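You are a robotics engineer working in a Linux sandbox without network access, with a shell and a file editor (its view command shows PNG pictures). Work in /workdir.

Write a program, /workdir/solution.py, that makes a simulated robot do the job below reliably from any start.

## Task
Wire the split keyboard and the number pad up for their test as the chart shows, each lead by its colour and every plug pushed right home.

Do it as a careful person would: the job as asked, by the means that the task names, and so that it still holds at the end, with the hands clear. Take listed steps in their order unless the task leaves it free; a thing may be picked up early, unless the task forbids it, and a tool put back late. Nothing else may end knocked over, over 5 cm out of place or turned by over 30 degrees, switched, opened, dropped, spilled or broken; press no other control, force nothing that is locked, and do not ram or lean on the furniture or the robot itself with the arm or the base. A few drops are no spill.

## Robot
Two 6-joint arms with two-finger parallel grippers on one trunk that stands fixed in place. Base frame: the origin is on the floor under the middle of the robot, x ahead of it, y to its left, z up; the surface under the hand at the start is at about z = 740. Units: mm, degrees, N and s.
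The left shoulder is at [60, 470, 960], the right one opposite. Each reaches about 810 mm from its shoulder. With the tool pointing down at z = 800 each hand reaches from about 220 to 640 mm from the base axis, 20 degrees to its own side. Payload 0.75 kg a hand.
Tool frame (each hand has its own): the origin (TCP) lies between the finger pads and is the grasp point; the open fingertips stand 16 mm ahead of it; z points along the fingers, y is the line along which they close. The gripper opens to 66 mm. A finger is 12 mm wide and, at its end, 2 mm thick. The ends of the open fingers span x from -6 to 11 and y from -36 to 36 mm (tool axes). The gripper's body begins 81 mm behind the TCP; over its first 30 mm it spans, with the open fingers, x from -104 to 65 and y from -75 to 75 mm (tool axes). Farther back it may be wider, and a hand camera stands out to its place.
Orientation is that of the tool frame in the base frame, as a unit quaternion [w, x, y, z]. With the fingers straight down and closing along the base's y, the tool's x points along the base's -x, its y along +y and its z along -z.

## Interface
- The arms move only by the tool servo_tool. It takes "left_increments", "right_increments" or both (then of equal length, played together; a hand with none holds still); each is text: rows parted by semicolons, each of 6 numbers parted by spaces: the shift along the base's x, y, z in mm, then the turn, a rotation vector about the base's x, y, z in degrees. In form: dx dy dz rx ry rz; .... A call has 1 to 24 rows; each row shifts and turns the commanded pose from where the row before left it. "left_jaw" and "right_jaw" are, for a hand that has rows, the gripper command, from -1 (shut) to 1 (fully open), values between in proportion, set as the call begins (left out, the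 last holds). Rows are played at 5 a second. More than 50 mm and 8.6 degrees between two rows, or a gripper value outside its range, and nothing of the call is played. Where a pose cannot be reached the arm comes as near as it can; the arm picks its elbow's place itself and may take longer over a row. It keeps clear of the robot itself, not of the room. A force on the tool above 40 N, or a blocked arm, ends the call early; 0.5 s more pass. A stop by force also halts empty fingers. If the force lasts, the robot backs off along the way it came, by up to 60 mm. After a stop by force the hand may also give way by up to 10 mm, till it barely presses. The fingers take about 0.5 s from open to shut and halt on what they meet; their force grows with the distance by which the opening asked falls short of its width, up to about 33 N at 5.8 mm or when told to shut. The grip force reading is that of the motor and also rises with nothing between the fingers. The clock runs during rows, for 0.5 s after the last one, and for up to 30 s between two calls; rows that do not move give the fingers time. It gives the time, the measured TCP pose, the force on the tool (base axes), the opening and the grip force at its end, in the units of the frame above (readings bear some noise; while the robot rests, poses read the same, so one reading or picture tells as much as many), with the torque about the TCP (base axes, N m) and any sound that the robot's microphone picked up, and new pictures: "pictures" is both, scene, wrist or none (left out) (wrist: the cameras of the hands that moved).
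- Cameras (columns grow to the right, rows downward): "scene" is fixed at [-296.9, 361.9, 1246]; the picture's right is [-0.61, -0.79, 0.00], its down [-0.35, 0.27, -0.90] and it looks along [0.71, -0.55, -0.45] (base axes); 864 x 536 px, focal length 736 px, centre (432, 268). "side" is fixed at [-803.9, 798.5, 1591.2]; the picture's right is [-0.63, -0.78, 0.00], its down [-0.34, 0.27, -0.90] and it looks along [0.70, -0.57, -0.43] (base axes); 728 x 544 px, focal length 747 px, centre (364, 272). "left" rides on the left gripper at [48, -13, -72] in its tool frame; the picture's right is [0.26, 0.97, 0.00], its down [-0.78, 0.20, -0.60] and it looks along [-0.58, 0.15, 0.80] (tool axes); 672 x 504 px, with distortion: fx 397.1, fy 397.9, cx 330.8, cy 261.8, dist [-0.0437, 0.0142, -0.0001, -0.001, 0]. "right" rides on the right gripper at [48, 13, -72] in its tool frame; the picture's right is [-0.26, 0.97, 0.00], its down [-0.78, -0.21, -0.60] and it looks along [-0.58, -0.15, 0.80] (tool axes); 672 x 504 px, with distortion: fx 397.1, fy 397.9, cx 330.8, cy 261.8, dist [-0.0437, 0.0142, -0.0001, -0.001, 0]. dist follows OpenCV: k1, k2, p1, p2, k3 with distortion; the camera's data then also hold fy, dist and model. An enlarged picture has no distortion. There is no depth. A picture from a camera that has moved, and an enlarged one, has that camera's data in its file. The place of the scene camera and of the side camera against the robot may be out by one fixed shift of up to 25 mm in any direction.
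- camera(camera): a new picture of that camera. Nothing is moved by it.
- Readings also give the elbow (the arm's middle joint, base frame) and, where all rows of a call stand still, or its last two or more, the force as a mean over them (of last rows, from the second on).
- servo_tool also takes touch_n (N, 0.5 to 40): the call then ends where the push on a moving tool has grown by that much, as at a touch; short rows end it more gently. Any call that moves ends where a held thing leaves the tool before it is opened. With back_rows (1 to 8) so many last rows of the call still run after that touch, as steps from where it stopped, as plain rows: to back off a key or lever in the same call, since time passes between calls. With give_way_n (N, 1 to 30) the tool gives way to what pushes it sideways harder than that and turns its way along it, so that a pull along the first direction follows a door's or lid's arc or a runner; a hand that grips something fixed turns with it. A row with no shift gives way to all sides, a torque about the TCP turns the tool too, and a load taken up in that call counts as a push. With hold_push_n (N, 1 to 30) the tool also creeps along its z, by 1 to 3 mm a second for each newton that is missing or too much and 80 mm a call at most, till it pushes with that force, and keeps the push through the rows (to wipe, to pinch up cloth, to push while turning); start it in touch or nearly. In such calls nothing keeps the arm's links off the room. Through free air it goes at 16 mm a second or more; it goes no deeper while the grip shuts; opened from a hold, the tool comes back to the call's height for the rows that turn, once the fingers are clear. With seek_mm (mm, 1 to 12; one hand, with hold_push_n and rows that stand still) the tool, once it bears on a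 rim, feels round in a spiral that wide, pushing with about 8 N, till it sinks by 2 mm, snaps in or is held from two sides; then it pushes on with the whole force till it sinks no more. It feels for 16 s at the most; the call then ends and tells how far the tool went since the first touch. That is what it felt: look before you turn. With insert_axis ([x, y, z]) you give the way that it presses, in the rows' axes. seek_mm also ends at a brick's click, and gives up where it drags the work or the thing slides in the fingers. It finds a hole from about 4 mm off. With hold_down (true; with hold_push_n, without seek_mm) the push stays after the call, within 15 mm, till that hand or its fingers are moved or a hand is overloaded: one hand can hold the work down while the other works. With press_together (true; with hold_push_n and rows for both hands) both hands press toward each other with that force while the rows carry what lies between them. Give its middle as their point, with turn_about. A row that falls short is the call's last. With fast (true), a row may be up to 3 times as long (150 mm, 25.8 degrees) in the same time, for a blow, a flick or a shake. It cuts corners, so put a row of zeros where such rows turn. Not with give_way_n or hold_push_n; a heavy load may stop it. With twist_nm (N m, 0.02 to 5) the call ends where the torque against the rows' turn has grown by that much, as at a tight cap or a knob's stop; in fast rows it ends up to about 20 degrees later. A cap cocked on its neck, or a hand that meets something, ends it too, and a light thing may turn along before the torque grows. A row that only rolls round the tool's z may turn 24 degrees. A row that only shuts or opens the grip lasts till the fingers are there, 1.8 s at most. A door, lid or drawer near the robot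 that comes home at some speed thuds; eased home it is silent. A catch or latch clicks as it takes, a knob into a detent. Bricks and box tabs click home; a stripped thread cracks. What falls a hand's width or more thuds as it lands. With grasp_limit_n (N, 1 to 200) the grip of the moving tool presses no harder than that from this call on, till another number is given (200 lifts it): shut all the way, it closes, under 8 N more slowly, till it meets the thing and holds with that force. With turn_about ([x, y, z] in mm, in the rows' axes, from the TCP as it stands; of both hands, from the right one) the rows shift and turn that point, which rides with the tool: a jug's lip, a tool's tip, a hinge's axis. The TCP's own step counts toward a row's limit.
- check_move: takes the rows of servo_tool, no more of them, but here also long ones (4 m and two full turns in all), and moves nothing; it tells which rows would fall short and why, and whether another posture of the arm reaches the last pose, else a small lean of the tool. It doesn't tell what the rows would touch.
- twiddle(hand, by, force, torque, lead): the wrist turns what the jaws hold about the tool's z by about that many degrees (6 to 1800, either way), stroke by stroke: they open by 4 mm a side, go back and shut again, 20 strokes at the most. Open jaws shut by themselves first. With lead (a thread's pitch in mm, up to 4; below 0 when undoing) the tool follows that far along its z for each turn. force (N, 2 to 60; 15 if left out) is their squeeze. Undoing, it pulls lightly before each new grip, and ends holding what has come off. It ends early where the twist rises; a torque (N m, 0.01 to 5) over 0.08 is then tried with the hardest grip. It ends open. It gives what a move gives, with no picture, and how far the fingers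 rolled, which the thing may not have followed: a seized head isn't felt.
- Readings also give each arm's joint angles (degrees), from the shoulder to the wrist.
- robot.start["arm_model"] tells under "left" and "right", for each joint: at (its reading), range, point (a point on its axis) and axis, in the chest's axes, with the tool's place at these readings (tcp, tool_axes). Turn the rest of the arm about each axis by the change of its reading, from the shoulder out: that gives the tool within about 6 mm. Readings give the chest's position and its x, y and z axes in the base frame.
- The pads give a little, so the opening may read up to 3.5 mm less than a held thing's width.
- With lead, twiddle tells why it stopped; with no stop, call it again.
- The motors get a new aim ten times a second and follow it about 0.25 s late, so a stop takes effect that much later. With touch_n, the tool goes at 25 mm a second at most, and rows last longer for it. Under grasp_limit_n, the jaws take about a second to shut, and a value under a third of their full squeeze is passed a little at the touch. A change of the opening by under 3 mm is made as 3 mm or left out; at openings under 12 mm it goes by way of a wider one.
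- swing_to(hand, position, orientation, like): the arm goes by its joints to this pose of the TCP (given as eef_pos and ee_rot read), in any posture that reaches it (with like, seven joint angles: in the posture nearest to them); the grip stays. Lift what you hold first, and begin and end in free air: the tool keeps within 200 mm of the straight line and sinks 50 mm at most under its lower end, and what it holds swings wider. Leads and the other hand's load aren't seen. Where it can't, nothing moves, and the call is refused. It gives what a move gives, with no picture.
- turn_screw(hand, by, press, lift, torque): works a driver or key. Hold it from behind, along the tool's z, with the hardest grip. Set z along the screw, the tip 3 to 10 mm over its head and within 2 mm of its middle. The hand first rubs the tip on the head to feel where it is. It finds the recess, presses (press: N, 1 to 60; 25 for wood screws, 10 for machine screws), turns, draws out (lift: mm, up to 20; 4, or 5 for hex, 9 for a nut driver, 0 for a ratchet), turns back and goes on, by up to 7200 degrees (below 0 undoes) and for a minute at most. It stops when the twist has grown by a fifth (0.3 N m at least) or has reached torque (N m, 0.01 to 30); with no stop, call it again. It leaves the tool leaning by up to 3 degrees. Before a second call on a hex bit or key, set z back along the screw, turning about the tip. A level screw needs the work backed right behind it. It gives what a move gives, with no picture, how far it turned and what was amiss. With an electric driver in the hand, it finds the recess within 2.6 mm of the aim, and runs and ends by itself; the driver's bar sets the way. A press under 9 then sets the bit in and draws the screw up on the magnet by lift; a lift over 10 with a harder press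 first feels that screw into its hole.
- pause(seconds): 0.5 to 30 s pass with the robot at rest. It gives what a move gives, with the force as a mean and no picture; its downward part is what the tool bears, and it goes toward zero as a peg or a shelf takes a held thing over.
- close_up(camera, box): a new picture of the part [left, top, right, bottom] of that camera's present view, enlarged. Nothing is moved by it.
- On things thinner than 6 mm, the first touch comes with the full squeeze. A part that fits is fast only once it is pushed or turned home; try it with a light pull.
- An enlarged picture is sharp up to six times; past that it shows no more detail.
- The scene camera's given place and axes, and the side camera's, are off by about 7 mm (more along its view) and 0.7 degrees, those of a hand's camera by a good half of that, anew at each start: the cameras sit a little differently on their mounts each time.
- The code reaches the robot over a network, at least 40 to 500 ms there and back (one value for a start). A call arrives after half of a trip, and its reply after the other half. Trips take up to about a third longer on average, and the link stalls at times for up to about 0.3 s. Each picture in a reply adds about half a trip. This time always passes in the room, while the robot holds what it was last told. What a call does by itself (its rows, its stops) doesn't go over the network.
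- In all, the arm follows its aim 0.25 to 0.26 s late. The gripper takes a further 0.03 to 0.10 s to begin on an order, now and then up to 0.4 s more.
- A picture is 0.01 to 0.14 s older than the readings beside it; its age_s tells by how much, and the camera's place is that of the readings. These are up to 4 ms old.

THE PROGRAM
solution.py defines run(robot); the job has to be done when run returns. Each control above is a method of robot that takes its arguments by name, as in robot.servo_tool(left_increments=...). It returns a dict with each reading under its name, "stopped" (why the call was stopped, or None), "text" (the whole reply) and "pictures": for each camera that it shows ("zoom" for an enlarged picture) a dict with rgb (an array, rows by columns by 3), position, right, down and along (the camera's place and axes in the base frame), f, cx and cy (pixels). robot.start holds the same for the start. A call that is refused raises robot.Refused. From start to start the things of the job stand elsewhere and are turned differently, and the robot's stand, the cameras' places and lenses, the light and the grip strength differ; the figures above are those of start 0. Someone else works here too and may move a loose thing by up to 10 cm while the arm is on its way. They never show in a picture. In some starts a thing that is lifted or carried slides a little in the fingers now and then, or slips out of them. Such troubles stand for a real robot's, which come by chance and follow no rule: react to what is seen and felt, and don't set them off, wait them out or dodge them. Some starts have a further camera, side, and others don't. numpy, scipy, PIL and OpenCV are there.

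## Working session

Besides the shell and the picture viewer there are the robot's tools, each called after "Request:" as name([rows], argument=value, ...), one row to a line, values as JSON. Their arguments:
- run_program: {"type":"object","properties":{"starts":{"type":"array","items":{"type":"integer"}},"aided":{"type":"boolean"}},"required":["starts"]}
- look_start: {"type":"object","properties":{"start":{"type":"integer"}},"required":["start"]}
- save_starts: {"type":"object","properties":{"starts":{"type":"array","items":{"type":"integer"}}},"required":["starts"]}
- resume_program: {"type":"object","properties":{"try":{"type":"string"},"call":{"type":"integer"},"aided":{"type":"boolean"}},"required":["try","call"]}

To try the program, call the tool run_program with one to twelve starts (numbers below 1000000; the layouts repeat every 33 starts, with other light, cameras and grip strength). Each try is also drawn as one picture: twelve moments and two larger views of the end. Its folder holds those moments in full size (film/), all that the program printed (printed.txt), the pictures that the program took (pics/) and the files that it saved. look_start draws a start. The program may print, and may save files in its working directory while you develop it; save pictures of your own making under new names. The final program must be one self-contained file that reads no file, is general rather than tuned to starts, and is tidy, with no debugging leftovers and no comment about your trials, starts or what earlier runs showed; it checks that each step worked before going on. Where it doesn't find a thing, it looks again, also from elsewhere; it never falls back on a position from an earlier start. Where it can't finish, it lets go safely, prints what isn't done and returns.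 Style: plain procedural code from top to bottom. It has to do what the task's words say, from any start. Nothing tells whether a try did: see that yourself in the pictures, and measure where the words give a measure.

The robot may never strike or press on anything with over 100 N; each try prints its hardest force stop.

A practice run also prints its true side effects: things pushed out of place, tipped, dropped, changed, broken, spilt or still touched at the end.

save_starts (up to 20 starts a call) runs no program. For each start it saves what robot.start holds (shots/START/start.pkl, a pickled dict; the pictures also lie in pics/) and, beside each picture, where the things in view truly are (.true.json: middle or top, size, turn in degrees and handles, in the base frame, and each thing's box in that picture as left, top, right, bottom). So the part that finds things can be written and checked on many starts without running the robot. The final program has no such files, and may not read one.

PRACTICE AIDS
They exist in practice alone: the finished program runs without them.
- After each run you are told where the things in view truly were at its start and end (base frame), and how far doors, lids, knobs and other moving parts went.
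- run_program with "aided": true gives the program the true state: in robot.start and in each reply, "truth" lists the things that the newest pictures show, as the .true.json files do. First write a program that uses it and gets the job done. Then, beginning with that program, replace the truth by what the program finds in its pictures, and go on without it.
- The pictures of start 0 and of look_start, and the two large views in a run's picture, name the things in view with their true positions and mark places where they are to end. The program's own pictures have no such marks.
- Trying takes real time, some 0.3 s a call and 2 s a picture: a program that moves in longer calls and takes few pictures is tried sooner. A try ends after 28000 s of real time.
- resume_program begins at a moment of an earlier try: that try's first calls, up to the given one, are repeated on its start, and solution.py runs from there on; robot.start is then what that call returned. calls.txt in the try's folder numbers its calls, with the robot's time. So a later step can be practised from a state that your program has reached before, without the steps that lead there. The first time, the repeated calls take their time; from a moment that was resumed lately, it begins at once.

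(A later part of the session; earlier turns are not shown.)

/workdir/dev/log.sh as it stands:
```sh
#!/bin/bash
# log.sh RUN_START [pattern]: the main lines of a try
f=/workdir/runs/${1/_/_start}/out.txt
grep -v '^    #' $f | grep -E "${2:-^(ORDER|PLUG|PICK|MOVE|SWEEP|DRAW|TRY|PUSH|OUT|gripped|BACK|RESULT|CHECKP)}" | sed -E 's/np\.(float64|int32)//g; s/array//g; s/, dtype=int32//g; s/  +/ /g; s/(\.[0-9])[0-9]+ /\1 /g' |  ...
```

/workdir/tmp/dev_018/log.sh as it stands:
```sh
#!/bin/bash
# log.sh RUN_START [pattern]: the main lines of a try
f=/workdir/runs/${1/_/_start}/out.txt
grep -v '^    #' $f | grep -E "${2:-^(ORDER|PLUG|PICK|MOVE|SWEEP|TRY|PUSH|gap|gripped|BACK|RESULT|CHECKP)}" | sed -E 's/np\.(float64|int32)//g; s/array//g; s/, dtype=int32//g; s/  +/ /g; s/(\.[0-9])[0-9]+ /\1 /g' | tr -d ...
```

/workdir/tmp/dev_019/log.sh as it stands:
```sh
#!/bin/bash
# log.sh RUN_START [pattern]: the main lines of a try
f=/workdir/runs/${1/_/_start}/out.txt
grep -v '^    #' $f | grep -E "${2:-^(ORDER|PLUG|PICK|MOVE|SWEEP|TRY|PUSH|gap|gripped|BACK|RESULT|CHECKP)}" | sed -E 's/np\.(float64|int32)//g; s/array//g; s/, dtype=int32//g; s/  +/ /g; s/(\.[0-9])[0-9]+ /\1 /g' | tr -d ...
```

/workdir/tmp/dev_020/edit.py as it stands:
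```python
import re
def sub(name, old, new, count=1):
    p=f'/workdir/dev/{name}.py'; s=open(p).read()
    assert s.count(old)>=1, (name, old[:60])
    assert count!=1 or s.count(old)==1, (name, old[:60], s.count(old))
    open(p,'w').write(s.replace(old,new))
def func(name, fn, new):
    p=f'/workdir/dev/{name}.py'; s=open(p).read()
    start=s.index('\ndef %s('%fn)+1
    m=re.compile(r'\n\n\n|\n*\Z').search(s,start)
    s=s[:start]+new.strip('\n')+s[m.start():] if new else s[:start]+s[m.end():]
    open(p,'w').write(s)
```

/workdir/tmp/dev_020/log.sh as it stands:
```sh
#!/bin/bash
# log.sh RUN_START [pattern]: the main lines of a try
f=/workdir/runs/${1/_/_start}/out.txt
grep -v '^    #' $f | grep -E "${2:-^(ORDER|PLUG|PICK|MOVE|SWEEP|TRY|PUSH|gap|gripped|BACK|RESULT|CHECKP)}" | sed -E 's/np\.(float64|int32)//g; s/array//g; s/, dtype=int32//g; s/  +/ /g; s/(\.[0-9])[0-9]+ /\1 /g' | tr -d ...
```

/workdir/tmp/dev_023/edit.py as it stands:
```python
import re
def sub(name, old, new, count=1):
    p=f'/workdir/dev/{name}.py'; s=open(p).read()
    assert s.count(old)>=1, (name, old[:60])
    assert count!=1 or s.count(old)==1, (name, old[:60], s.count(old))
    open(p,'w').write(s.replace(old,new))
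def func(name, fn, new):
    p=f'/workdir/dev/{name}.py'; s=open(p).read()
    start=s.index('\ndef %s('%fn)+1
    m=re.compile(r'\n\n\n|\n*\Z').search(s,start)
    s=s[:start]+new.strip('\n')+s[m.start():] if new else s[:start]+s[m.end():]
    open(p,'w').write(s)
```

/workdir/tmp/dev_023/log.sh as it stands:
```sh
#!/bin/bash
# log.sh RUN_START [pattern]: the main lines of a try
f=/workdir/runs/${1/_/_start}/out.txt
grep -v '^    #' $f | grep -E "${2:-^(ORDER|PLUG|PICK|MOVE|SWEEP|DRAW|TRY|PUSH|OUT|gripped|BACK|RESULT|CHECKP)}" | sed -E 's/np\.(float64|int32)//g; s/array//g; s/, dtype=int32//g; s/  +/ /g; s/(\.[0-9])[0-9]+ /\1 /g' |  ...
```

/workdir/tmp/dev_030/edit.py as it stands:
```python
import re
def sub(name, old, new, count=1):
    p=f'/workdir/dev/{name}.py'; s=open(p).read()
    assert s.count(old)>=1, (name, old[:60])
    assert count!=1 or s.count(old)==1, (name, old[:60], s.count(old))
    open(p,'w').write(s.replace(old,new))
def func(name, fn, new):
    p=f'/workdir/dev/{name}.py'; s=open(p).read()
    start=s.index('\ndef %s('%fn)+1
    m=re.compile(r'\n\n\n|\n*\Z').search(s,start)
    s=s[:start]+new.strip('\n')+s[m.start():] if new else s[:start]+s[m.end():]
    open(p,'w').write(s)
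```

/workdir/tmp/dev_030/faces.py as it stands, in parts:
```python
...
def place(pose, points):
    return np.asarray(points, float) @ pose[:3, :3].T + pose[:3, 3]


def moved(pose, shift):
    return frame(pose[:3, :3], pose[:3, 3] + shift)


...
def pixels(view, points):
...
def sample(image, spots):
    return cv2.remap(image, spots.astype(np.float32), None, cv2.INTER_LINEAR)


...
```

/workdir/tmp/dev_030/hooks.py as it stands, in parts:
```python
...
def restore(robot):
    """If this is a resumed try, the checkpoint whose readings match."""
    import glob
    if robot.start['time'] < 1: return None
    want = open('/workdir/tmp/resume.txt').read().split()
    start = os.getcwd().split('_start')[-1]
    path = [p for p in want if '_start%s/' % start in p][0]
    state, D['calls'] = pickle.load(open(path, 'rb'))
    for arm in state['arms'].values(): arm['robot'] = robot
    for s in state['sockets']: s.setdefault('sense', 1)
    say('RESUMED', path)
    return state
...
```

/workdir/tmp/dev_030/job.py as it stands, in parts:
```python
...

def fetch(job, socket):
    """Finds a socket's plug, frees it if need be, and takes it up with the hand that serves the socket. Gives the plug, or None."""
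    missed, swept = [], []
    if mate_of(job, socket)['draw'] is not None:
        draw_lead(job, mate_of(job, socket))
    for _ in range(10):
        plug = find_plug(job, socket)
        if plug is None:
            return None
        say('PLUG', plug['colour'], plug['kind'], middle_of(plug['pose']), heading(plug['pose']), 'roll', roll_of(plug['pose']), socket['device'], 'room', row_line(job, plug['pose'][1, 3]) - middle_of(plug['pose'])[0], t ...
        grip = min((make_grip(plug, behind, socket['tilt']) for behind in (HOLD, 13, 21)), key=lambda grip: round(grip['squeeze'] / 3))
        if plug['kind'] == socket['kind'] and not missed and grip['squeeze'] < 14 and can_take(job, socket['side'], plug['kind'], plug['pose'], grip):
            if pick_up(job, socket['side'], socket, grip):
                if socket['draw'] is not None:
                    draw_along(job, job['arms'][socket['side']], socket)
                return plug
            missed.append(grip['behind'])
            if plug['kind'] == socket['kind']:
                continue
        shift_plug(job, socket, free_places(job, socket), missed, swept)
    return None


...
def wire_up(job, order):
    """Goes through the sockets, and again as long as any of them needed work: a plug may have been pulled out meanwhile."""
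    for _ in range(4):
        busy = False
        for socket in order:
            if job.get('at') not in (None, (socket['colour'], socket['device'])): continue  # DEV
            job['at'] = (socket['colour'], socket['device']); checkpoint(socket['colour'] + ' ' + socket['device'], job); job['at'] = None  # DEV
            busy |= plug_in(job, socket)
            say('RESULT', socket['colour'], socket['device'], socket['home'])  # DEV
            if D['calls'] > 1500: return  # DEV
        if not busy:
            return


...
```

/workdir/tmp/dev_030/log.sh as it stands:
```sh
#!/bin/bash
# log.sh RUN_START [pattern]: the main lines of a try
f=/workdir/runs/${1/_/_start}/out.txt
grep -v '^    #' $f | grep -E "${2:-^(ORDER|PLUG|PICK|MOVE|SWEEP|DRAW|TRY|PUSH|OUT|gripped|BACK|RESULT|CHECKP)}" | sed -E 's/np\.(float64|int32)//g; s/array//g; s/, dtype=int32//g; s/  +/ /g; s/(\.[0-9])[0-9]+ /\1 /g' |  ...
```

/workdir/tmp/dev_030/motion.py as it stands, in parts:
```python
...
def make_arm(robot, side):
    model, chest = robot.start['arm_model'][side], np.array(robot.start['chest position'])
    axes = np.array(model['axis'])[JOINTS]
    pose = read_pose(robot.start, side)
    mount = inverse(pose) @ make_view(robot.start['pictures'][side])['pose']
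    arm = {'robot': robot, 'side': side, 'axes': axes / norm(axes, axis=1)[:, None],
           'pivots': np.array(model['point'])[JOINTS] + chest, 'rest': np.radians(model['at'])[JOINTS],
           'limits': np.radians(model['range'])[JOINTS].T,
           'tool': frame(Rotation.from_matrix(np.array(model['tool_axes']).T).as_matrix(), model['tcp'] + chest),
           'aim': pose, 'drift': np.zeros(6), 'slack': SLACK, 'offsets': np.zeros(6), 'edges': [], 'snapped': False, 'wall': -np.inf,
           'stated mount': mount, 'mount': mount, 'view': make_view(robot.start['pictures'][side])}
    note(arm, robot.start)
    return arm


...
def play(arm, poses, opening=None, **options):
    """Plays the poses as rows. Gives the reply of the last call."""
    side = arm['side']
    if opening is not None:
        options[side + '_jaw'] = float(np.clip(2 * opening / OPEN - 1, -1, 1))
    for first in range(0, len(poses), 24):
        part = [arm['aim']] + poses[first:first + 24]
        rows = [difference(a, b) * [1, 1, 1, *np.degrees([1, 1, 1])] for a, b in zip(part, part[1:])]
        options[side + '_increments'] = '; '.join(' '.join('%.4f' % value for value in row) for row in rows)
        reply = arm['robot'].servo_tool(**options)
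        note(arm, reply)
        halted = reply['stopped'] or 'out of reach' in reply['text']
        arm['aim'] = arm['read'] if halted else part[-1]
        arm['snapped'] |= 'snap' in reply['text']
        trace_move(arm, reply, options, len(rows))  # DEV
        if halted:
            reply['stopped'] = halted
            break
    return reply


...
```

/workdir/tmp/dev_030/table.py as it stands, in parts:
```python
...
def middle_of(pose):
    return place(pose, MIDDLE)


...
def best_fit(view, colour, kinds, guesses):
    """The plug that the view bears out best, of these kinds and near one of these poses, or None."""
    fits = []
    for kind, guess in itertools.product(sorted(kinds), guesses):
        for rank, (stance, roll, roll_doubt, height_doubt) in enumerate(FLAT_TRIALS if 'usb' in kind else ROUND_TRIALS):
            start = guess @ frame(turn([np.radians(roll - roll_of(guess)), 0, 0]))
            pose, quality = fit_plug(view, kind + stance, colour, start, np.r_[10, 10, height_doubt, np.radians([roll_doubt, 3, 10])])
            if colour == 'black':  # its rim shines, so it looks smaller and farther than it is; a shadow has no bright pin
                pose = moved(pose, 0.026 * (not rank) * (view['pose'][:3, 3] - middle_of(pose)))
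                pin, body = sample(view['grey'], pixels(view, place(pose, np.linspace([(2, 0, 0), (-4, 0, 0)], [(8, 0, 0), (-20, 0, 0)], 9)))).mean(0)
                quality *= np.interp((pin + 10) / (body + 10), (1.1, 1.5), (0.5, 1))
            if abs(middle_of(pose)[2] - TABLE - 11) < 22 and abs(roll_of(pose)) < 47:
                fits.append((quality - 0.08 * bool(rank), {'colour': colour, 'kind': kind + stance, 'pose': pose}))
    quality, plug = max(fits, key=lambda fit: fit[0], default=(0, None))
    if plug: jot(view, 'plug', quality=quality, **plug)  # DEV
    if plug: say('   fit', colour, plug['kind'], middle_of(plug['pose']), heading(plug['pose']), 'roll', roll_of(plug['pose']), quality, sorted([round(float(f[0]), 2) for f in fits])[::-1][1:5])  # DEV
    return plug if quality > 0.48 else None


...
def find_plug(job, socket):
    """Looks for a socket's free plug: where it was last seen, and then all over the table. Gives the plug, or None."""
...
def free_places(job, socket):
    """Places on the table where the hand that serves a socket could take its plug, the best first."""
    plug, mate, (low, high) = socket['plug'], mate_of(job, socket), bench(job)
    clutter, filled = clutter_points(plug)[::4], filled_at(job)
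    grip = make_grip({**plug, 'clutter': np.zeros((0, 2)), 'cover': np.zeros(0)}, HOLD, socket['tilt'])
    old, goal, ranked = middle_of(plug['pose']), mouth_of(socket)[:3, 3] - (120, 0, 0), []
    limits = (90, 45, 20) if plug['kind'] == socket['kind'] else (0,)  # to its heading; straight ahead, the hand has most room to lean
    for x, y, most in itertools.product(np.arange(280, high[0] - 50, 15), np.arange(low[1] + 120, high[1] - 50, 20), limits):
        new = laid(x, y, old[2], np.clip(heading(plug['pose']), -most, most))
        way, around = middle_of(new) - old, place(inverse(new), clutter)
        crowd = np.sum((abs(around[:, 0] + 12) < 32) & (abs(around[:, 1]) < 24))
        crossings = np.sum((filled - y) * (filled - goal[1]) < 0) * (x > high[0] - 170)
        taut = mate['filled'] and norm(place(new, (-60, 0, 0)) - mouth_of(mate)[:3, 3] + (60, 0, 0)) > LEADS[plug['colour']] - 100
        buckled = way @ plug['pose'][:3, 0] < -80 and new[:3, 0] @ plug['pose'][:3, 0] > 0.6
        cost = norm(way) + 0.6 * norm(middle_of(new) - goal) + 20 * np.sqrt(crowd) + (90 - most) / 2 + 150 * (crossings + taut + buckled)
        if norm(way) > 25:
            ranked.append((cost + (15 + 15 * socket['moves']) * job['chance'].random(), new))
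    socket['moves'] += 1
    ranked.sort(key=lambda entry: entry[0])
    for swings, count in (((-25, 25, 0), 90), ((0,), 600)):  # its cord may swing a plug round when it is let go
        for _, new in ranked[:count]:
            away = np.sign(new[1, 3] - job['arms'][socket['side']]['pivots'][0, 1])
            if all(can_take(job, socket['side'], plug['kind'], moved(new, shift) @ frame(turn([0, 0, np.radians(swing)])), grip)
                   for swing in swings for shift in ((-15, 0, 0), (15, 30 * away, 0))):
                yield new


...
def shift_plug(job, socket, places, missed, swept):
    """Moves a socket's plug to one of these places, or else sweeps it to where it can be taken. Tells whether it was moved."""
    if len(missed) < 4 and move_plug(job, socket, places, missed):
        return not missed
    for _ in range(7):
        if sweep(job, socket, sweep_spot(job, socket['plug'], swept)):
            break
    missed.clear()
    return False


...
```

```bash
cd /workdir; grep -n -E "PLUG|PICK|MOVE|SWEEP|fit |gripped|down on|RESULT|ORDER" runs/030_start25/out.txt | cut -c1-220 | sed -n 1,80p
```

```text
122:down on yellow [336.   290.   744.45] 55 [(0.96, array([-3,  1], dtype=int32))]
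123:   fit yellow narrow usb [333.82 290.99 743.69] 83.87 roll -3.67 0.93 [0.73, 0.72, 0.62, 0.62]
125:down on red [390.   266.   745.43] 55 [(0.83, array([-3,  1], dtype=int32)), (0.39, array([ -5, -15], dtype=int32))]
126:   fit red small jack [387.73 266.82 745.18] 80.56 roll 0.12 0.79 [0.71, 0.57, 0.49]
128:down on red [390.   266.   745.43] 55 [(0.82, array([-3,  1], dtype=int32)), (0.37, array([ -5, -15], dtype=int32))]
132:down on red [332.     6.   745.43] 55 [(0.91, array([ 3, -7], dtype=int32)), (0.4, array([-5,  7], dtype=int32))]
133:   fit red small jack [335.79  -1.17 745.66] -58.48 roll 0.60 0.74 [0.67, 0.59, 0.51]
135:down on blue [368.   200.   744.45] 55 [(0.89, array([-3, -1], dtype=int32)), (0.35, array([ -5, -19], dtype=int32))]
136:   fit blue narrow usb [364.99 199.57 743.61] 86.92 roll -1.43 0.94 [0.72, 0.71, 0.63, 0.6]
139:down on yellow [302.   -42.   744.95] 55 [(1.0, array([-1,  1], dtype=int32))]
140:   fit yellow wide usb [301.84 -40.89 742.24] -96.13 roll 1.65 0.81 [0.73, 0.72, 0.65, 0.62]
142:down on black [254.   -64.   745.93] 55 [(0.56, array([-2,  1], dtype=int32)), (0.38, array([  2, -27], dtype=int32)), (0.31, array([-38,  10], dtype=int32))]
143:   fit black power [253.42 -62.88 745.04] 94.53 roll -9.96 0.81 [0.78, 0.77, 0.66, 0.66]
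145:down on white [ 404.   -132.    747.41] 55 [(0.84, array([-1,  3], dtype=int32))]
146:   fit white large jack [ 403.86 -128.85  748.8 ] 87.21 roll -4.01 0.72 [0.62, 0.55, 0.47]
148:down on blue [ 362.   -284.    744.95] 55 [(0.92, array([-1,  3], dtype=int32))]
149:   fit blue wide usb [ 359.91 -280.74  745.16] -91.66 roll 0.19 0.92 [0.82, 0.73, 0.71, 0.69]
151:down on black [ 284.   -420.    745.93] 55 [(0.67, array([0, 3], dtype=int32)), (0.35, array([ 0, 31], dtype=int32))]
152:   fit black power [ 284.45 -415.44  750.38] -84.54 roll -14.13 0.87 [0.76, 0.27, 0.19]
154:down on white [ 394.   -446.    747.41] 55 [(0.83, array([-1,  5], dtype=int32))]
155:   fit white large jack [ 393.26 -441.94  750.93] -93.33 roll -3.30 0.69 [0.55, 0.55, 0.41]
156:ORDER [('black', 'supply', None), ('black', 'tester', None), ('white', 'tester', -79), ('white', 'microphone', None), ('yellow', 'tester', None), ('yellow', 'number pad', None), ('blue', 'tester', None), ('blue', 'le
162:down on black [ 284.45 -415.44  750.38] 130 [(0.77, array([ 0, -1], dtype=int32)), (0.36, array([ 0, 20], dtype=int32)), (0.33, array([-62,  60], dtype=int32)), (0.31, array([-4, 44], dtype=int32))]
163:   fit black power [ 284.21 -415.58  750.2 ] -84.32 roll -14.23 0.87 [0.75, 0.29, 0.21]
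164:PLUG black power [ 284.21 -415.58  750.2 ] -84.32 roll -14.23 supply room 192.07 T[247.0, -66.0, 746.0]/4.0/90 [275.0, -419.0, 746.0]/-176.0/90
165:PICK right {'behind': 17.0, 'tilt': 20.0, 'lean': 0.0, 'turned': 0.0, 'width': 11.9, 'opening': 24.9, 'aside': 0.0, 'squeeze': 0.0}
167:   fit black power [ 285.62 -414.17  747.22] -85.25 roll -0.89 0.76 [0.76, 0.71, 0.67, -0.01]
173:gripped 10.70 True [-10.25  -3.41  20.07  -1.42  15.72   0.3 ]
230:RESULT black supply True
236:down on black [253.42 -62.88 745.04] 130 [(0.33, array([-69, -19], dtype=int32))]
238:down on black [184.   -82.   745.93] 50 []
242:down on black [ 270.   -232.    745.93] 55 [(0.72, array([ 2, -1], dtype=int32)), (0.4, array([ 12, -29], dtype=int32))]
243:   fit black power [ 271.76 -232.06  746.12] 109.02 roll 4.22 0.78 [0.73, 0.26, 0.19]
244:PLUG black power [ 271.76 -232.06  746.12] 109.02 roll 4.22 tester room 204.52 T[264.0, -235.0, 746.0]/20.0/90 [456.0, -497.0, 780.0]/-90.0/90
245:MOVE to [ 325.   -226.9   746.12    0.      0.     90.  ] 0
246:PICK right {'behind': 17.0, 'tilt': 30.0, 'lean': 0.0, 'turned': 0.0, 'width': 11.9, 'opening': 24.9, 'aside': 0.0, 'squeeze': 0.0}
249:   fit black power [ 270.68 -229.37  746.4 ] 110.09 roll -0.38 0.37 [0.37, 0.3, 0.29, 0.19]
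250:   fit black power [ 273.49 -244.14  756.22] 108.25 roll 0.59 0.35 [0.3, 0.2, 0.19, 0.18]
251:   fit black power [ 270.65 -229.25  746.31] 110.12 roll -0.61 0.37 [0.37, 0.29, 0.29, 0.18]
254:down on black [ 271.76 -232.06  746.12] 130 [(0.66, array([0, 0], dtype=int32)), (0.49, array([-53,  54], dtype=int32)), (0.46, array([-53,  90], dtype=int32)), (0.38, array([-53,  72], dtype=int32)), (0.37, array([ 
255:   fit black power [ 271.56 -231.84  747.96] 109.66 roll -9.41 0.82 [0.7, 0.27, 0.19]
256:PLUG black power [ 271.56 -231.84  747.96] 109.66 roll -9.41 tester room 204.72 T[264.0, -235.0, 746.0]/20.0/90 [456.0, -497.0, 780.0]/-90.0/90
257:MOVE to [ 325.   -206.9   747.96    0.      0.     90.  ] 0
258:PICK right {'behind': 39.0, 'tilt': 20.0, 'lean': 0.0, 'turned': 0.0, 'width': 5.5, 'opening': 18.5, 'aside': 0.0, 'squeeze': 0.0}
260:   fit black power [ 271.05 -229.36  746.11] 109.78 roll -1.61 0.42 [0.41, 0.31, 0.3, 0.14]
261:   fit black power [ 271.05 -229.37  746.12] 109.78 roll -1.59 0.41 [0.41, 0.25, 0.19, 0.18]
262:   fit black power [ 271.04 -229.31  746.05] 109.79 roll -1.36 0.42 [0.42, 0.31, 0.31, 0.12]
265:down on black [ 271.56 -231.84  747.96] 130 [(0.73, array([ 0, -1], dtype=int32)), (0.54, array([-53,  56], dtype=int32)), (0.39, array([ 10, -29], dtype=int32)), (0.38, array([-51,  84], dtype=int32)), (0.35, array(
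266:   fit black power [ 271.83 -232.06  747.06] 108.79 roll 8.18 0.80 [0.74, 0.28, 0.19]
267:PLUG black power [ 271.83 -232.06  747.06] 108.79 roll 8.18 tester room 204.45 T[264.0, -235.0, 746.0]/20.0/90 [456.0, -497.0, 780.0]/-90.0/90
268:MOVE to [ 325.   -206.9   747.06    0.      0.     90.  ] 0
269:PICK right {'behind': 17.0, 'tilt': 30.0, 'lean': 0.0, 'turned': 0.0, 'width': 11.9, 'opening': 24.9, 'aside': 0.0, 'squeeze': 0.0}
272:   fit black power [ 270.83 -229.19  746.44] 110.05 roll -2.43 0.39 [0.38, 0.31, 0.31, 0.2]
273:   fit black power [ 273.09 -242.55  756.81] 107.54 roll 4.69 0.30 [0.29, 0.22, 0.22, 0.21]
274:   fit black power [ 270.83 -229.22  746.45] 110.04 roll -4.02 0.39 [0.38, 0.31, 0.3, 0.19]
277:down on black [ 271.83 -232.06  747.06] 130 [(0.73, array([0, 0], dtype=int32)), (0.5, array([-53,  54], dtype=int32)), (0.4, array([-53,  74], dtype=int32)), (0.36, array([ 10, -27], dtype=int32)), (0.35, array([-61
278:   fit black power [ 271.71 -231.94  747.27] 109.64 roll -7.96 0.81 [0.7, 0.27, 0.19]
279:PLUG black power [ 271.71 -231.94  747.27] 109.64 roll -7.96 tester room 204.57 T[264.0, -235.0, 746.0]/20.0/90 [456.0, -497.0, 780.0]/-90.0/90
280:MOVE to [ 325.   -206.9   747.27    0.      0.     90.  ] 0
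281:PICK right {'behind': 39.0, 'tilt': 20.0, 'lean': 0.0, 'turned': 0.0, 'width': 5.5, 'opening': 18.5, 'aside': 0.0, 'squeeze': 0.0}
283:   fit black power [ 271.2  -229.25  746.07] 109.75 roll -3.30 0.41 [0.41, 0.32, 0.3, 0.19]
284:   fit black power [ 271.21 -229.29  746.11] 109.74 roll -3.49 0.41 [0.4, 0.26, 0.24, 0.19]
285:   fit black power [ 271.19 -229.21  746.03] 109.76 roll -3.12 0.41 [0.41, 0.32, 0.31, 0.2]
288:down on black [ 271.71 -231.94  747.27] 130 [(0.74, array([ 0, -1], dtype=int32)), (0.53, array([-55,  58], dtype=int32)), (0.43, array([-53,  88], dtype=int32)), (0.39, array([ 10, -29], dtype=int32)), (0.36, array(
289:   fit black power [ 271.62 -232.18  747.52] 109.68 roll -8.83 0.82 [0.71, 0.27, 0.19]
290:PLUG black power [ 271.62 -232.18  747.52] 109.68 roll -8.83 tester room 204.66 T[264.0, -235.0, 746.0]/20.0/90 [456.0, -497.0, 780.0]/-90.0/90
291:SWEEP right -15 1 behind 34 room 198.11 length 25
293:   fit black power [ 271.54 -231.08  746.2 ] 109.13 roll -4.00 0.84 [0.82, 0.79, 0.78]
303:down on black [ 296.54 -231.08  746.2 ] 130 [(0.68, array([1, 2], dtype=int32))]
304:   fit black power [ 299.3  -229.06  748.24] 94.75 roll -1.20 0.78 [0.7, 0.29, 0.21]
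305:PLUG black power [ 299.3  -229.06  748.24] 94.75 roll -1.20 tester room 176.98 T[291.0, -233.0, 746.0]/5.0/90 [456.0, -497.0, 780.0]/-90.0/90
306:PICK right {'behind': 17.0, 'tilt': 20.0, 'lean': 0.0, 'turned': 0.0, 'width': 11.9, 'opening': 24.9, 'aside': 0.0, 'squeeze': 0.0}
309:   fit black power [ 299.05 -226.99  746.52] 95.34 roll -0.09 0.72 [0.72, 0.55, 0.51, 0.21]
316:gripped 10.50 True [-11.72   2.6   16.83   0.28  18.22   0.31]
357:RESULT black tester True
363:down on white [ 403.86 -128.85  748.8 ] 130 [(0.77, array([ 0, -1], dtype=int32)), (0.38, array([105, -39], dtype=int32)), (0.36, array([87, 58], dtype=int32)), (0.32, array([93, 40], dtype=int32))]
364:   fit white large jack [ 403.66 -128.62  749.2 ] 87.37 roll 1.58 0.71 [0.59, 0.53, 0.42]
365:PLUG white large jack [ 403.66 -128.62  749.2 ] 87.37 roll 1.58 tester room 55.57 T[397.0, -124.0, 747.0]/-3.0/90 [382.0, -458.0, 747.0]/177.0/90
366:MOVE to [ 325.64 -186.92  749.2     0.      0.     87.37] 0
367:PICK right {'behind': 24.0, 'tilt': 5.0, 'lean': 0.0, 'turned': 0.0, 'width': 14.8, 'opening': 27.8, 'aside': 0.0, 'squeeze': 0.0}
```

```bash
cd /workdir; sed -n 246,253p runs/030_start25/out.txt | cut -c1-200; ls runs/030_start25/v | grep png | sed -n 1,200p | tr '\n' ' ' | cut -c1-1500; cat dev/view.py | head -50
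```

```text
PICK right {'behind': 17.0, 'tilt': 30.0, 'lean': 0.0, 'turned': 0.0, 'width': 11.9, 'opening': 24.9, 'aside': 0.0, 'squeeze': 0.0}
    #183 r 24 at [ 278.32 -252.12  791.11] aim [-15.81  -3.99 -10.74] F [3. 1. 4.] w 44.90  t216/343
    #184 r 1 at [ 278.04 -252.02  789.54] aim [-15.53  -4.09  -9.17] F [2. 0. 2.] w 44.90  t216/344
   fit black power [ 270.68 -229.37  746.4 ] 110.09 roll -0.38 0.37 [0.37, 0.3, 0.29, 0.19]
   fit black power [ 273.49 -244.14  756.22] 108.25 roll 0.59 0.35 [0.3, 0.2, 0.19, 0.18]
   fit black power [ 270.65 -229.25  746.31] 110.12 roll -0.61 0.37 [0.37, 0.29, 0.29, 0.18]
    #186 r 24 at [ 264.69 -229.89  885.85] aim [ -3.79 -14.59 -10.47] F [0. 1. 3.] w 65.90  t222/350
    #187 r 1 at [ 264.8  -229.89  885.25] aim [ -3.9  -14.58  -9.86] F [0. 1. 3.] w 65.90  t223/351
0002.png 0004.png 0006.png 0008.png 0011.png 0013.png 0016.png 0029.png 0030.png 0032.png 0040.png 0041.png 0043.png 0044.png 0047.png 0058.png 0059.png 0061.png 0062.png 0064.png 0065.png 0067.png 0068.png 0070.png 0071.png 0073.png 0074.png 0076.png 0077.png 0079.png 0081.png 0083.png 0086.png 0088.png 0090.png 0091.png 0093.png 0094.png 0096.png 0098.png 0100.png 0101.png 0103.png 0104.png 0107.png 0108.png 0110.png 0111.png 0113.png 0114.png 0116.png 0117.png 0119.png 0120.png 0122.png 0123.png 0125.png 0126.png 0128.png 0129.png 0131.png 0137.png 0140.png 0141.png 0145.png 0146.png 0169.png 0170.png 0172.png 0173.png 0175.png 0177.png 0179.png 0181.png 0182.png 0185.png 0188.png 0189.png 0191.png 0194.png 0195.png 0198.png 0201.png 0202.png 0204.png 0207.png 0208.png 0210.png 0219.png 0220.png 0223.png 0230.png 0233.png 0234.png 0238.png 0239.png 0254.png 0255.png 0257.png 0258.png 0260.png 0261.png 0263.png 0280.png 0281.png 0284.png 0292.png 0295.png 0296.png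 0300.png 0301.png 0318.png 0319.png 0321.png 0322.png 0324.png 0325.png 0327.png 0344.png 0345.png 0347.png 0354.png 0357.png 0358.png 0362.png 0363.png 0380.png 0381.png 0383.png 0384.png 0386.png 0387.png 0390.png 0397.png 0400.png 0401.png 0405.png 0406.png 0419.png 0420.png 0422.png 0423.png 0426.png 0428.png 0430.png 0431.png 0434.png 0441.png 0444.png 0445.png 0449.png 0450.png 0475.png 0476.png 0478.png 0479.png 0482.png 0483.png 0485.png 0502.png 0503.png 0506.png 0512.png 0515.png 0516.png 0520.png 0521.p
"""view.py RUN n1,n2,.. [cols] [w] : pictures with overlays"""
import sys,pickle; sys.path.insert(0,'/workdir/dev'); sys.path.insert(0,'/workdir')
from job import *
from montage import montage
def load(run,n):
    import os
    while not os.path.exists(f'/workdir/runs/{run}/v/{n:04d}.pkl'): n+=1
    m=pickle.load(open(f'/workdir/runs/{run}/v/{n:04d}.pkl','rb')); rgb=cv2.imread(f'/workdir/runs/{run}/v/{n:04d}.png')[:,:,::-1].copy()
    rgb=rgb.astype(np.float32); m.update(rgb=rgb,soft=cv2.GaussianBlur(rgb,(0,0),1.0),grey=rgb.mean(2),clear=np.ones(rgb.shape[:2],np.float32))
    return hiding(m,[place(m['hand'],f) for f in both_fingers(FINGER,m['width'])],0.4)
def marks(run):
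    out=[]
    try:
        with open(f'/workdir/runs/{run}/marks.pkl','rb') as f:
            while True: out.append(pickle.load(f))
    except (EOFError,FileNotFoundError): return out
def line(im,pts,c,closed=True): cv2.polylines(im,[np.int32(np.reshape(pts,(-1,2))*16)],closed,c,1,cv2.LINE_AA,4)
def overlay(v,ms,gain=1.4):
    im=np.clip(v['rgb'][:,:,::-1]*gain,0,255).astype(np.uint8).copy()
    for n,tag,d in ms:
        if n!=v['n']: continue
        if tag=='plug':
            for part in plug_parts(d['kind']): line(im,cv2.convexHull(pixels(v,place(d['pose'],part)).astype(np.float32)),(0,255,0))
            if d.get('hidden'):
                for f in both_fingers(FINGER,v['width']): line(im,cv2.convexHull(pixels(v,place(v['hand'],f)).astype(np.float32)),(255,128,0))
        if tag=='face':
            cs=d.get('centres',[])
            for c in d.get('shown',[]): cv2.circle(im,tuple(np.int32(pixels(v,place(d['pose'],c)))),6,(0,0,255),1)
            for c in cs: cv2.circle(im,tuple(np.int32(pixels(v,place(d['pose'],c)))),3,(0,255,255),-1)
        if tag=='points':
            for c in d['points']: cv2.circle(im,tuple(np.int32(pixels(v,c))),3,(255,0,255),-1)
    return im[::-1,::-1]
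if __name__=='__main__':
    ims=[];lab=[];rest=[]
    for a in sys.argv[1:]:
        if ':' not in a: rest.append(a); continue
        run,ns=a.split(':'); run=run.replace('_','_start'); ms=marks(run)
        for n in ns.split(','):
            v=load(run,int(n.rstrip('p'))); ims.append(overlay(v,[] if n.endswith('p') else ms)); lab.append(a.split(':')[0]+' '+str(v['n']))
    cols=int(rest[0]) if rest else 3; w=int(rest[1]) if len(rest)>1 else 500
    cv2.imwrite('/workdir/tmp/m.png',montage(ims,cols,(w,w*3//4),lab))
```

```bash
cd /workdir; python dev/view.py 030_25:185p,185,194p 3 480
```

```text
(no output)
```

View /workdir/tmp/m.png

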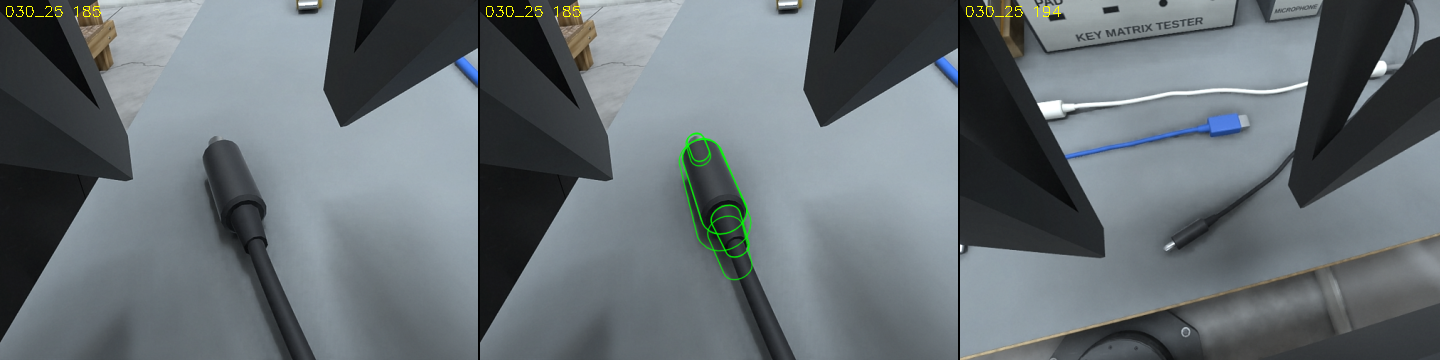

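```bash
cd /workdir/dev; cat > /tmp/e1.py <<'EOF'
from edit import *
sub('table', """                pose = moved(pose, 0.026 * (not rank) * (view['pose'][:3, 3] - middle_of(pose)))
                pin, body = sample(view['grey'], pixels(view, place(pose, np.linspace([(2, 0, 0), (-4, 0, 0)], [(8, 0, 0), (-20, 0, 0)], 9)))).mean(0)
                quality *= np.interp((pin + 10) / (body + 10), (1.1, 1.5), (0.5, 1))
""", """                sight, lines = view['pose'][:3, 3] - middle_of(pose), np.linspace([(2, 0, 0), (-4, 0, 0)], [(8, 0, 0), (-20, 0, 0)], 9)
                pose = moved(pose, 0.026 * (not rank) * sight)
                pin, body = sample(view['grey'], pixels(view, place(pose, lines))).mean(0)
                if sight @ pose[:3, 0] > -0.6 * norm(sight):
                    quality *= np.interp((pin + 10) / (body + 10), (1.1, 1.5), (0.5, 1))
""")
sub('table', """    limits = (90, 45, 20) if plug""", """    penned = np.sum(filled < old[1]) % 2 and old[0] > high[0] - 170  # inside the loop of a lead, which it must not drag along
    limits = (90, 45, 20) if plug""")
sub('table', """        cost = norm(way) + 0.6 * norm(middle_of(new) - goal) + 20 * np.sqrt(crowd) + (90 - most) / 2 + 150 * (crossings + taut + buckled)
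""", """        cost = norm(way) + 0.6 * norm(middle_of(new) - goal) + 20 * np.sqrt(crowd) + (90 - most) / 2 + 150 * (crossings + taut + buckled)
        cost += 3 * penned * max(0, high[0] - 115 - x)
""")
sub('motion', "'edges': [], 'snapped': False, 'wall': -np.inf,\n           'stated mount'", "'edges': [], 'wall': -np.inf,\n           'snapped': False, 'popped': False, 'stated mount'")
sub('motion', """        arm['snapped'] |= 'snap' in reply['text']
""", """        arm['snapped'] |= 'snap' in reply['text']
        arm['popped'] |= 'pop' in reply['text']
""")
sub('job', """def fetch(job, socket):""", '''def heard_pop(job):
    """Whether a plug was heard to come out of its socket in this round."""
    return any(arm['popped'] for arm in job['arms'].values())


def fetch(job, socket):''')
sub('job', """        plug = find_plug(job, socket)
        if plug is None:
            return None
        say('PLUG'""", """        plug = None if heard_pop(job) else find_plug(job, socket)
        if plug is None:
            return None
        say('PLUG'""")
sub('job', """    for _ in range(4):
        busy = False
        for socket in order:
""", """    for _ in range(7):
        busy = job['arms']['left']['popped'] = job['arms']['right']['popped'] = False
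        for socket in order:
""")
sub('job', """            if D['calls'] > 1500: return  # DEV
""", """            if D['calls'] > 1500: return  # DEV
            if heard_pop(job):
                break
""")
sub('hooks', "    for s in state['sockets']: s.setdefault('sense', 1)\n", "    for arm in state['arms'].values(): arm.setdefault('popped', False)\n")
EOF
PYTHONPATH=. python /tmp/e1.py; cd ..; ls runs/030_start22/cp* runs/030_start23/cp* | head -40; dev/log.sh 030_22 | sed -n 1,45p
```

```text
runs/030_start22/cp_0119_black_tester.pkl
runs/030_start22/cp_0160_black_supply.pkl
runs/030_start22/cp_0201_white_tester.pkl
runs/030_start22/cp_0243_white_microphone.pkl
runs/030_start22/cp_0327_yellow_tester.pkl
runs/030_start22/cp_0369_yellow_number_pad.pkl
runs/030_start22/cp_0413_blue_tester.pkl
runs/030_start22/cp_0450_blue_left_half.pkl
runs/030_start22/cp_0492_red_right_half.pkl
runs/030_start22/cp_0531_red_left_half.pkl
runs/030_start22/cp_0589_black_tester.pkl
runs/030_start22/cp_0678_black_supply.pkl
runs/030_start22/cp_0681_white_tester.pkl
runs/030_start22/cp_0684_white_microphone.pkl
runs/030_start22/cp_0687_yellow_tester.pkl
runs/030_start22/cp_0690_yellow_number_pad.pkl
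runs/030_start22/cp_0693_blue_tester.pkl
runs/030_start22/cp_0696_blue_left_half.pkl
runs/030_start22/cp_0700_red_right_half.pkl
runs/030_start22/cp_0703_red_left_half.pkl
runs/030_start22/cp_0706_black_tester.pkl
runs/030_start22/cp_0710_black_supply.pkl
runs/030_start22/cp_0713_white_tester.pkl
runs/030_start22/cp_0716_white_microphone.pkl
runs/030_start22/cp_0719_yellow_tester.pkl
runs/030_start22/cp_0722_yellow_number_pad.pkl
runs/030_start22/cp_0725_blue_tester.pkl
runs/030_start22/cp_0728_blue_left_half.pkl
runs/030_start22/cp_0732_red_right_half.pkl
runs/030_start22/cp_0735_red_left_half.pkl
runs/030_start23/cp_0120_black_supply.pkl
runs/030_start23/cp_0177_black_tester.pkl
runs/030_start23/cp_0213_white_microphone.pkl
runs/030_start23/cp_0275_white_tester.pkl
runs/030_start23/cp_0320_yellow_tester.pkl
runs/030_start23/cp_0359_yellow_number_pad.pkl
runs/030_start23/cp_0403_blue_tester.pkl
runs/030_start23/cp_0460_blue_left_half.pkl
runs/030_start23/cp_0508_red_right_half.pkl
runs/030_start23/cp_0556_red_left_half.pkl
ORDER [(black, tester, None), (black, supply, None), (white, tester, -76), (white, microphone, None), (yellow, tester, None), (yellow, number pad, Non
CHECKPOINT 119 black tester
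OUT None 0
PLUG black power [ 335.6 -212.3 746.28] 84.1 roll 10.0 tester room 132.6 T[339.0, -221.0, 746.0]/-5.0/90 [306.0, -573.0, 746.0]/175.0/90
PICK right {17.0, 20.0, 0.0, 0.0, 11.9, 24.9, 0.0, 0.0}
gripped 10.5 True [-10.9 2.4 16.9 1.3 17.8 -0.84]
TRY power tester right 20 home True [9.9 0.3 0.11]
OUT -1.3 0.60
RESULT black tester True
CHECKPOINT 160 black supply
OUT None 0
PLUG black power [ 309.8 -559.2 747.07] -98.1 roll 3.4 supply room 158.4 T[456.0, -302.0, 780.0]/-90.0/90 [305.0, -566.0, 746.0]/171.0/90
PICK right {17.0, 20.0, 0.0, 0.0, 11.9, 24.9, 0.0, 0.0}
gripped 10.5 True [-11.8 -1.3 21.3 -5.5 20.3 1.28]
TRY power supply right 20 home True [10.0 0.4 0.19]
OUT -1.2 0.60
RESULT black supply True
CHECKPOINT 201 white tester
OUT None 0
PLUG white large jack [ 388.9 -113.2 747.96] 82.9 roll 3.3 tester room 76.2 T[396.0, -113.0, 747.0]/-8.0/90 [353.0, -444.0, 747.0]/173.0/90
PICK right {17.0, 20.0, 0.0, 0.0, 14.8, 27.8, 0.0, 0.0}
gripped 13.7 True [-15.6 -0.6 15.0 -0.0 20.7 -0.04]
DRAW [ 384.8 -116.9 819.89] [378.9 -81.9 822.49] -75.81
TRY large jack tester right 20 home True [30.7 1.4 1.2 ]
OUT -0.5 0.60
RESULT white tester True
CHECKPOINT 243 white microphone
OUT None 0
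PLUG white large jack [ 344.9 -381.5 747.88] -100.4 roll 2.0 microphone room 123.3 T[466.0, -254.0, 780.0]/-90.0/89 [342.0, -400.0, 748.0]/-11.0/90
MOVE to [ 310. -392.2 747.8 0. 0. -90. ] 0
PICK right {39.0, 5.0, 0.0, 0.0, 5.5, 15.0, -1.8, 5.2}
gripped 2.7 True [-39.1 -2.4 19.2 -2.0 6.6 -0.38]
BACK OUT
PLUG white large jack [ 315.4 -380.7 748.55] -84.9 roll -3.9 microphone room 152.9 T[466.0, -254.0, 780.0]/-90.0/90 [316.0, -399.0, 748.0]/-174.0/92
MOVE to [ 364.9 -388.1 748.5 0. 0. -45. ] 0
PICK right {39.0, 20.0, 0.0, 0.0, 5.5, 15.0, 1.8, 5.8}
gripped 5.1 True [-34.5 -0.6 22.1 -2.2 19.4 1. ]
BACK OUT
PLUG white large jack [ 347.0 -380.8 748. ] -68.5 roll -1.7 microphone room 121.2 T[466.0, -254.0, 780.0]/-90.0/90 [350.0, -399.0, 748.0]/-157.0/92
PICK right {17.0, 20.0, 0.0, 0.0, 14.8, 27.8, 0.0, 0.0}
gripped 13.7 True [-13.0 2.9 13.3 1.2 20.0 0.08]
TRY large jack microphone right 20 home True [31.8 1.2 0.77]
OUT -0.2 0.60
RESULT white microphone True
CHECKPOINT 327 yellow tester
```

```bash
cd /workdir; echo "/workdir/runs/030_start22/cp_0243_white_microphone.pkl /workdir/runs/030_start23/cp_0213_white_microphone.pkl" > tmp/resume.txt; echo "tester microphone supply" > tmp/only.txt; ls runs | cut -c1-3 | uniq | tr '\n' ' '; du -sh runs; du -sh runs/030_start22/*  | sort -h | tail -4
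```

```text
003 004 005 006 007 008 009 010 011 012 013 014 015 016 017 018 019 020 021 022 023 024 025 026 027 028 029 030 37G	runs
24M	runs/030_start22/cp_0732_red_right_half.pkl
24M	runs/030_start22/cp_0735_red_left_half.pkl
116M	runs/030_start22/v
117M	runs/030_start22/pics
```

Request:
resume_program(try="030_start22", call=243, aided=true)

```text
start 22: the program ran to its end; ended at 569 s after 252 calls; force stops 0; side effects: none; picture: runs/031_start22/film.png
truly, at the start (base frame, mm): red test lead middle [396.0, 134.0, 743.0]; red small jack plug middle [395.0, 288.0, 745.0], turned 0.0 degrees; red small jack plug middle [399.0, -20.0, 745.0], turned -179.0 degrees; blue test lead middle [298.0, 42.0, 742.0]; blue narrow usb plug middle [297.0, 281.0, 744.0], turned 0.0 degrees; blue wide usb plug middle [298.0, -199.0, 745.0], turned -180.0 degrees; yellow test lead middle [287.0, 56.0, 744.0]; yellow narrow usb plug middle [262.0, 219.0, 744.0], turned 0.0 degrees; yellow wide usb plug middle [328.0, -104.0, 745.0], turned -172.0 degrees; white test lead middle [373.0, -279.0, 743.0]; white large jack plug middle [396.0, -113.0, 747.0], turned -8.0 degrees; white large jack plug middle [353.0, -444.0, 747.0], turned 173.0 degrees; black test lead middle [322.0, -397.0, 743.0]; black power plug middle [339.0, -221.0, 746.0], turned -5.0 degrees; black power plug middle [306.0, -573.0, 746.0], turned 175.0 degrees; left keyboard half middle [519.0, 82.0, 786.0], turned 87.0 degrees
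truly, at the end (base frame, mm): red test lead middle [396.0, 134.0, 743.0]; red small jack plug middle [395.0, 288.0, 745.0], turned 0.0 degrees; red small jack plug middle [399.0, -20.0, 745.0], turned -179.0 degrees; blue test lead middle [337.0, -25.0, 753.0]; blue narrow usb plug middle [299.0, 208.0, 744.0], turned -2.0 degrees; blue wide usb plug middle [455.0, -206.0, 780.0], turned -90.0 degrees; yellow test lead middle [347.0, -70.0, 754.0]; yellow narrow usb plug middle [289.0, 79.0, 745.0], turned 16.0 degrees; yellow wide usb plug middle [455.0, -158.0, 780.0], turned -90.0 degrees; white test lead middle [383.0, -312.0, 761.0]; white large jack plug middle [466.0, -254.0, 780.0], turned -90.0 degrees; white large jack plug middle [466.0, -397.0, 780.0], turned -90.0 degrees; black test lead middle [375.0, -400.0, 779.0]; black power plug middle [456.0, -303.0, 780.0], turned -89.0 degrees; black power plug middle [455.0, -497.0, 780.0], turned -91.0 degrees; right keyboard half middle [523.0, 220.0, 786.0], turned 90.0 degrees
Not done: the yellow lead is not in the USB socket of the number pad.
Not done: the blue lead is not in the USB socket of the left half.
Not done: the red lead is not in the LINK socket of the right half.
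Not done: the red lead is not in the LINK socket of the left half.
```

```bash
cd /workdir; : > tmp/only.txt; grep -n "pop" runs/031_start22/out.txt; dev/log.sh 031_22 | sed -n 1,30p; for r in runs/0[0-2]*; do rm -rf $r/pics $r/v $r/cp_*; done; df -h . | tail -1
```

```text
23:    #258 r 11 at [ 352.84 -381.03  772.4 ] aim [  4.32 -10.84  -5.79] F [2. 2. 3.] w 2.30  heard: pop t303/190
CHECKPOINT 243 white microphone
OUT None 0
PLUG white large jack [ 345.0 -381.5 748.07] -100.4 roll 1.5 microphone room 123.3 T[466.0, -254.0, 780.0]/-90.0/89 [342.0, -400.0, 748.0]/-11.0/90
MOVE to [ 379.9 -408.1 748.0 0. 0. -45. ] 0
PICK right {39.0, 5.0, 0.0, 0.0, 5.5, 15.0, -1.8, 5.2}
gripped 3.9 True [-37.6 1.5 13.0 -1.0 6.8 -0.46]
BACK OUT
RESULT white microphone False
CHECKPOINT 266 black tester
OUT None -0.43
PLUG black power [ 429.6 -326.4 749.22] 0.4 roll -9.7 tester room 38.6 T[430.0, -337.0, 746.0]/-90.0/90 [455.0, -497.0, 780.0]/-90.0/90
MOVE to [ 414. -298.1 749.2 0. 0. 0.43] 0
PICK right {17.0, 30.0, 0.0, 0.0, 11.9, 24.9, 0.0, 0.0}
gripped 10.5 True [-11.0 -1.0 19.3 -1.0 27.9 0.95]
PLUG black power [ 400.2 -302.0 748.96] 4.1 roll -10.6 tester room 68.0 T[401.0, -312.0, 746.0]/-86.0/90 [455.0, -497.0, 780.0]/-90.0/90
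PICK right {17.0, 20.0, 0.0, 0.0, 11.9, 24.9, 0.0, 0.0}
gripped 10.5 True [-12.7 -0.3 16.3 0.8 17.8 0.4 ]
TRY power tester right 20 home True [ 9.7 0.3 -0.23]
OUT -1.3 0.60
RESULT black tester True
CHECKPOINT 338 black supply
OUT -1.3 -0.39
RESULT black supply True
CHECKPOINT 341 white tester
OUT -0.3 0.37
RESULT white tester True
CHECKPOINT 344 white microphone
OUT None 0.60
PLUG white large jack [ 376.3 -411. 748.38] -58.8 roll -0.2 microphone room 91.9 T[466.0, -254.0, 780.0]/-90.0/90 [380.0, -429.0, 748.0]/-149.0/90
PICK right {17.0, 20.0, 0.0, 0.0, 14.8, 27.8, 0.0, 0.0}
/dev/vda        252G   12G   70G  15% /
```

```bash
cd /workdir; sed -n 1,32p runs/031_start22/out.txt | cut -c1-200; ls runs/031_start22/v | head -20 | tr '\n' ' '; python dev/view.py 031_22:248p,251p,262p,264p 2 640
```

```text
RESUMED /workdir/runs/030_start22/cp_0243_white_microphone.pkl
CHECKPOINT 243 white microphone
    #244 r 7 at [ 420.67 -384.54  869.51] aim [ 4.28 -8.96 -6.89] F [ 2. -0.  3.] w 65.50  t283/165
again microphone OUT [-0.03 -0.18 -0.3  -0.   -0.   -0.01] 17 17 
OUT None 0
    #247 r 6 at [ 346.76 -399.4   883.35] aim [  9.19 -17.34  -3.98] F [-8. -1. -0.] w 65.50  t285/168
down on white [ 355.73 -402.12  747.85] 130 [(0.66, array([-11,  20], dtype=int32)), (0.34, array([  62, -109], dtype=int32))]
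   fit white large jack [ 345.02 -381.55  748.07] -100.45 roll 1.54 0.56 [0.49, 0.48, 0.38]
PLUG white large jack [ 345.02 -381.55  748.07] -100.45 roll 1.54 microphone room 123.31 T[466.0, -254.0, 780.0]/-90.0/89 [342.0, -400.0, 748.0]/-11.0/90
MOVE to [ 379.9  -408.19  748.07    0.      0.    -45.  ] 0
PICK right {'behind': 39.0, 'tilt': 5.0, 'lean': 0.0, 'turned': 0.0, 'width': 5.5, 'opening': 15.0, 'aside': -1.8, 'squeeze': 5.2}
    #250 r 21 at [ 350.03 -359.79  787.43] aim [  4.7  -10.72  -5.27] F [2. 0. 3.] w 44.50  t291/172
   fit white large jack [ 343.71 -381.33  748.51] -100.87 roll -0.84 0.60 [0.6, 0.52, 0.52]
    #252 r 2 at [ 346.1  -356.97  775.12] aim [  4.06 -10.61  -5.96] F [1. 1. 3.] w 14.40  t292/174
    #253 r 7 at [ 346.33 -356.46  755.46] aim [  3.79 -12.07  -7.18] F [2. 2. 6.] w 14.40  t294/177
down [ 1.84 -0.35  2.08 -0.21 -0.02 -0.46]
    #254 r 2 at [ 346.32 -356.68  757.45] aim [10.63 -7.79  0.48] F [ 2.  2. -5.] w 14.40  t295/178
    #255 r 4 at [ 346.48 -356.79  757.74] aim [10.46 -7.68  0.19] F [ 2.  1. -1.] w 3.90  t297/180
gripped 3.90 True [-37.63   1.52  13.04  -1.09   6.85  -0.46]
BACK OUT
    #256 r 7 at [ 356.59 -304.52  761.15] aim [11.65 -4.91 -3.72] F [-6. -5.  2.] w 3.90  t299/184
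    #257 r 4 at [ 357.31 -303.17  796.88] aim [14.5  -5.46  3.97] F [-2. -1. -6.] w 3.90  t300/186
    #258 r 11 at [ 352.84 -381.03  772.4 ] aim [  4.32 -10.84  -5.79] F [2. 2. 3.] w 2.30  heard: pop t303/190
    #259 r 4 at [ 352.61 -381.93  767.37] aim [  5.25 -10.38  -6.89] F [-0.  1.  3.] w 2.30  t304/192
    #260 r 4 at [ 352.18 -381.99  761.1 ] aim [10.27 -5.45 -3.73] F [-6. -3.  4.] w 2.30  t306/194
    #261 r 3 at [ 353.4  -380.39  756.83] aim [11.04 -6.13 -3.82] F [-6. -4.  6.] w 2.30  t307/196
    #262 r 5 at [ 354.44 -379.93  755.25] aim [  2.76 -11.83  -9.96] F [-1.  1. 15.] w 2.30  t308/199
put -6 [ 0.89  1.9  -2.  ]
    #263 r 2 at [ 353.88 -379.84  757.12] aim [10.37 -6.42  1.02] F [-0. -1. -6.] w 2.30  t309/200
    #264 r 2 at [ 353.47 -380.19  757.31] aim [ 9.3  -6.43 -1.69] F [-1. -1. -2.] w 2.30  t310/201
    #265 r 2 at [ 353.9  -379.99  757.43] aim [ 8.87 -6.63 -1.81] F [ 1. -0. -2.] w 17.20  t311/203
    #266 r 7 at [ 341.99 -365.11  834.48] aim [11.62 -7.01  2.3 ] F [ 0. -2. -4.] w 17.20  t313/205
0245.pkl 0245.png 0246.pkl 0246.png 0248.pkl 0248.png 0249.pkl 0249.png 0251.pkl 0251.png 0268.pkl 0268.png 0269.pkl 0269.png 0271.pkl 0271.png 0273.pkl 0273.png 0275.pkl 0275.png 
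```

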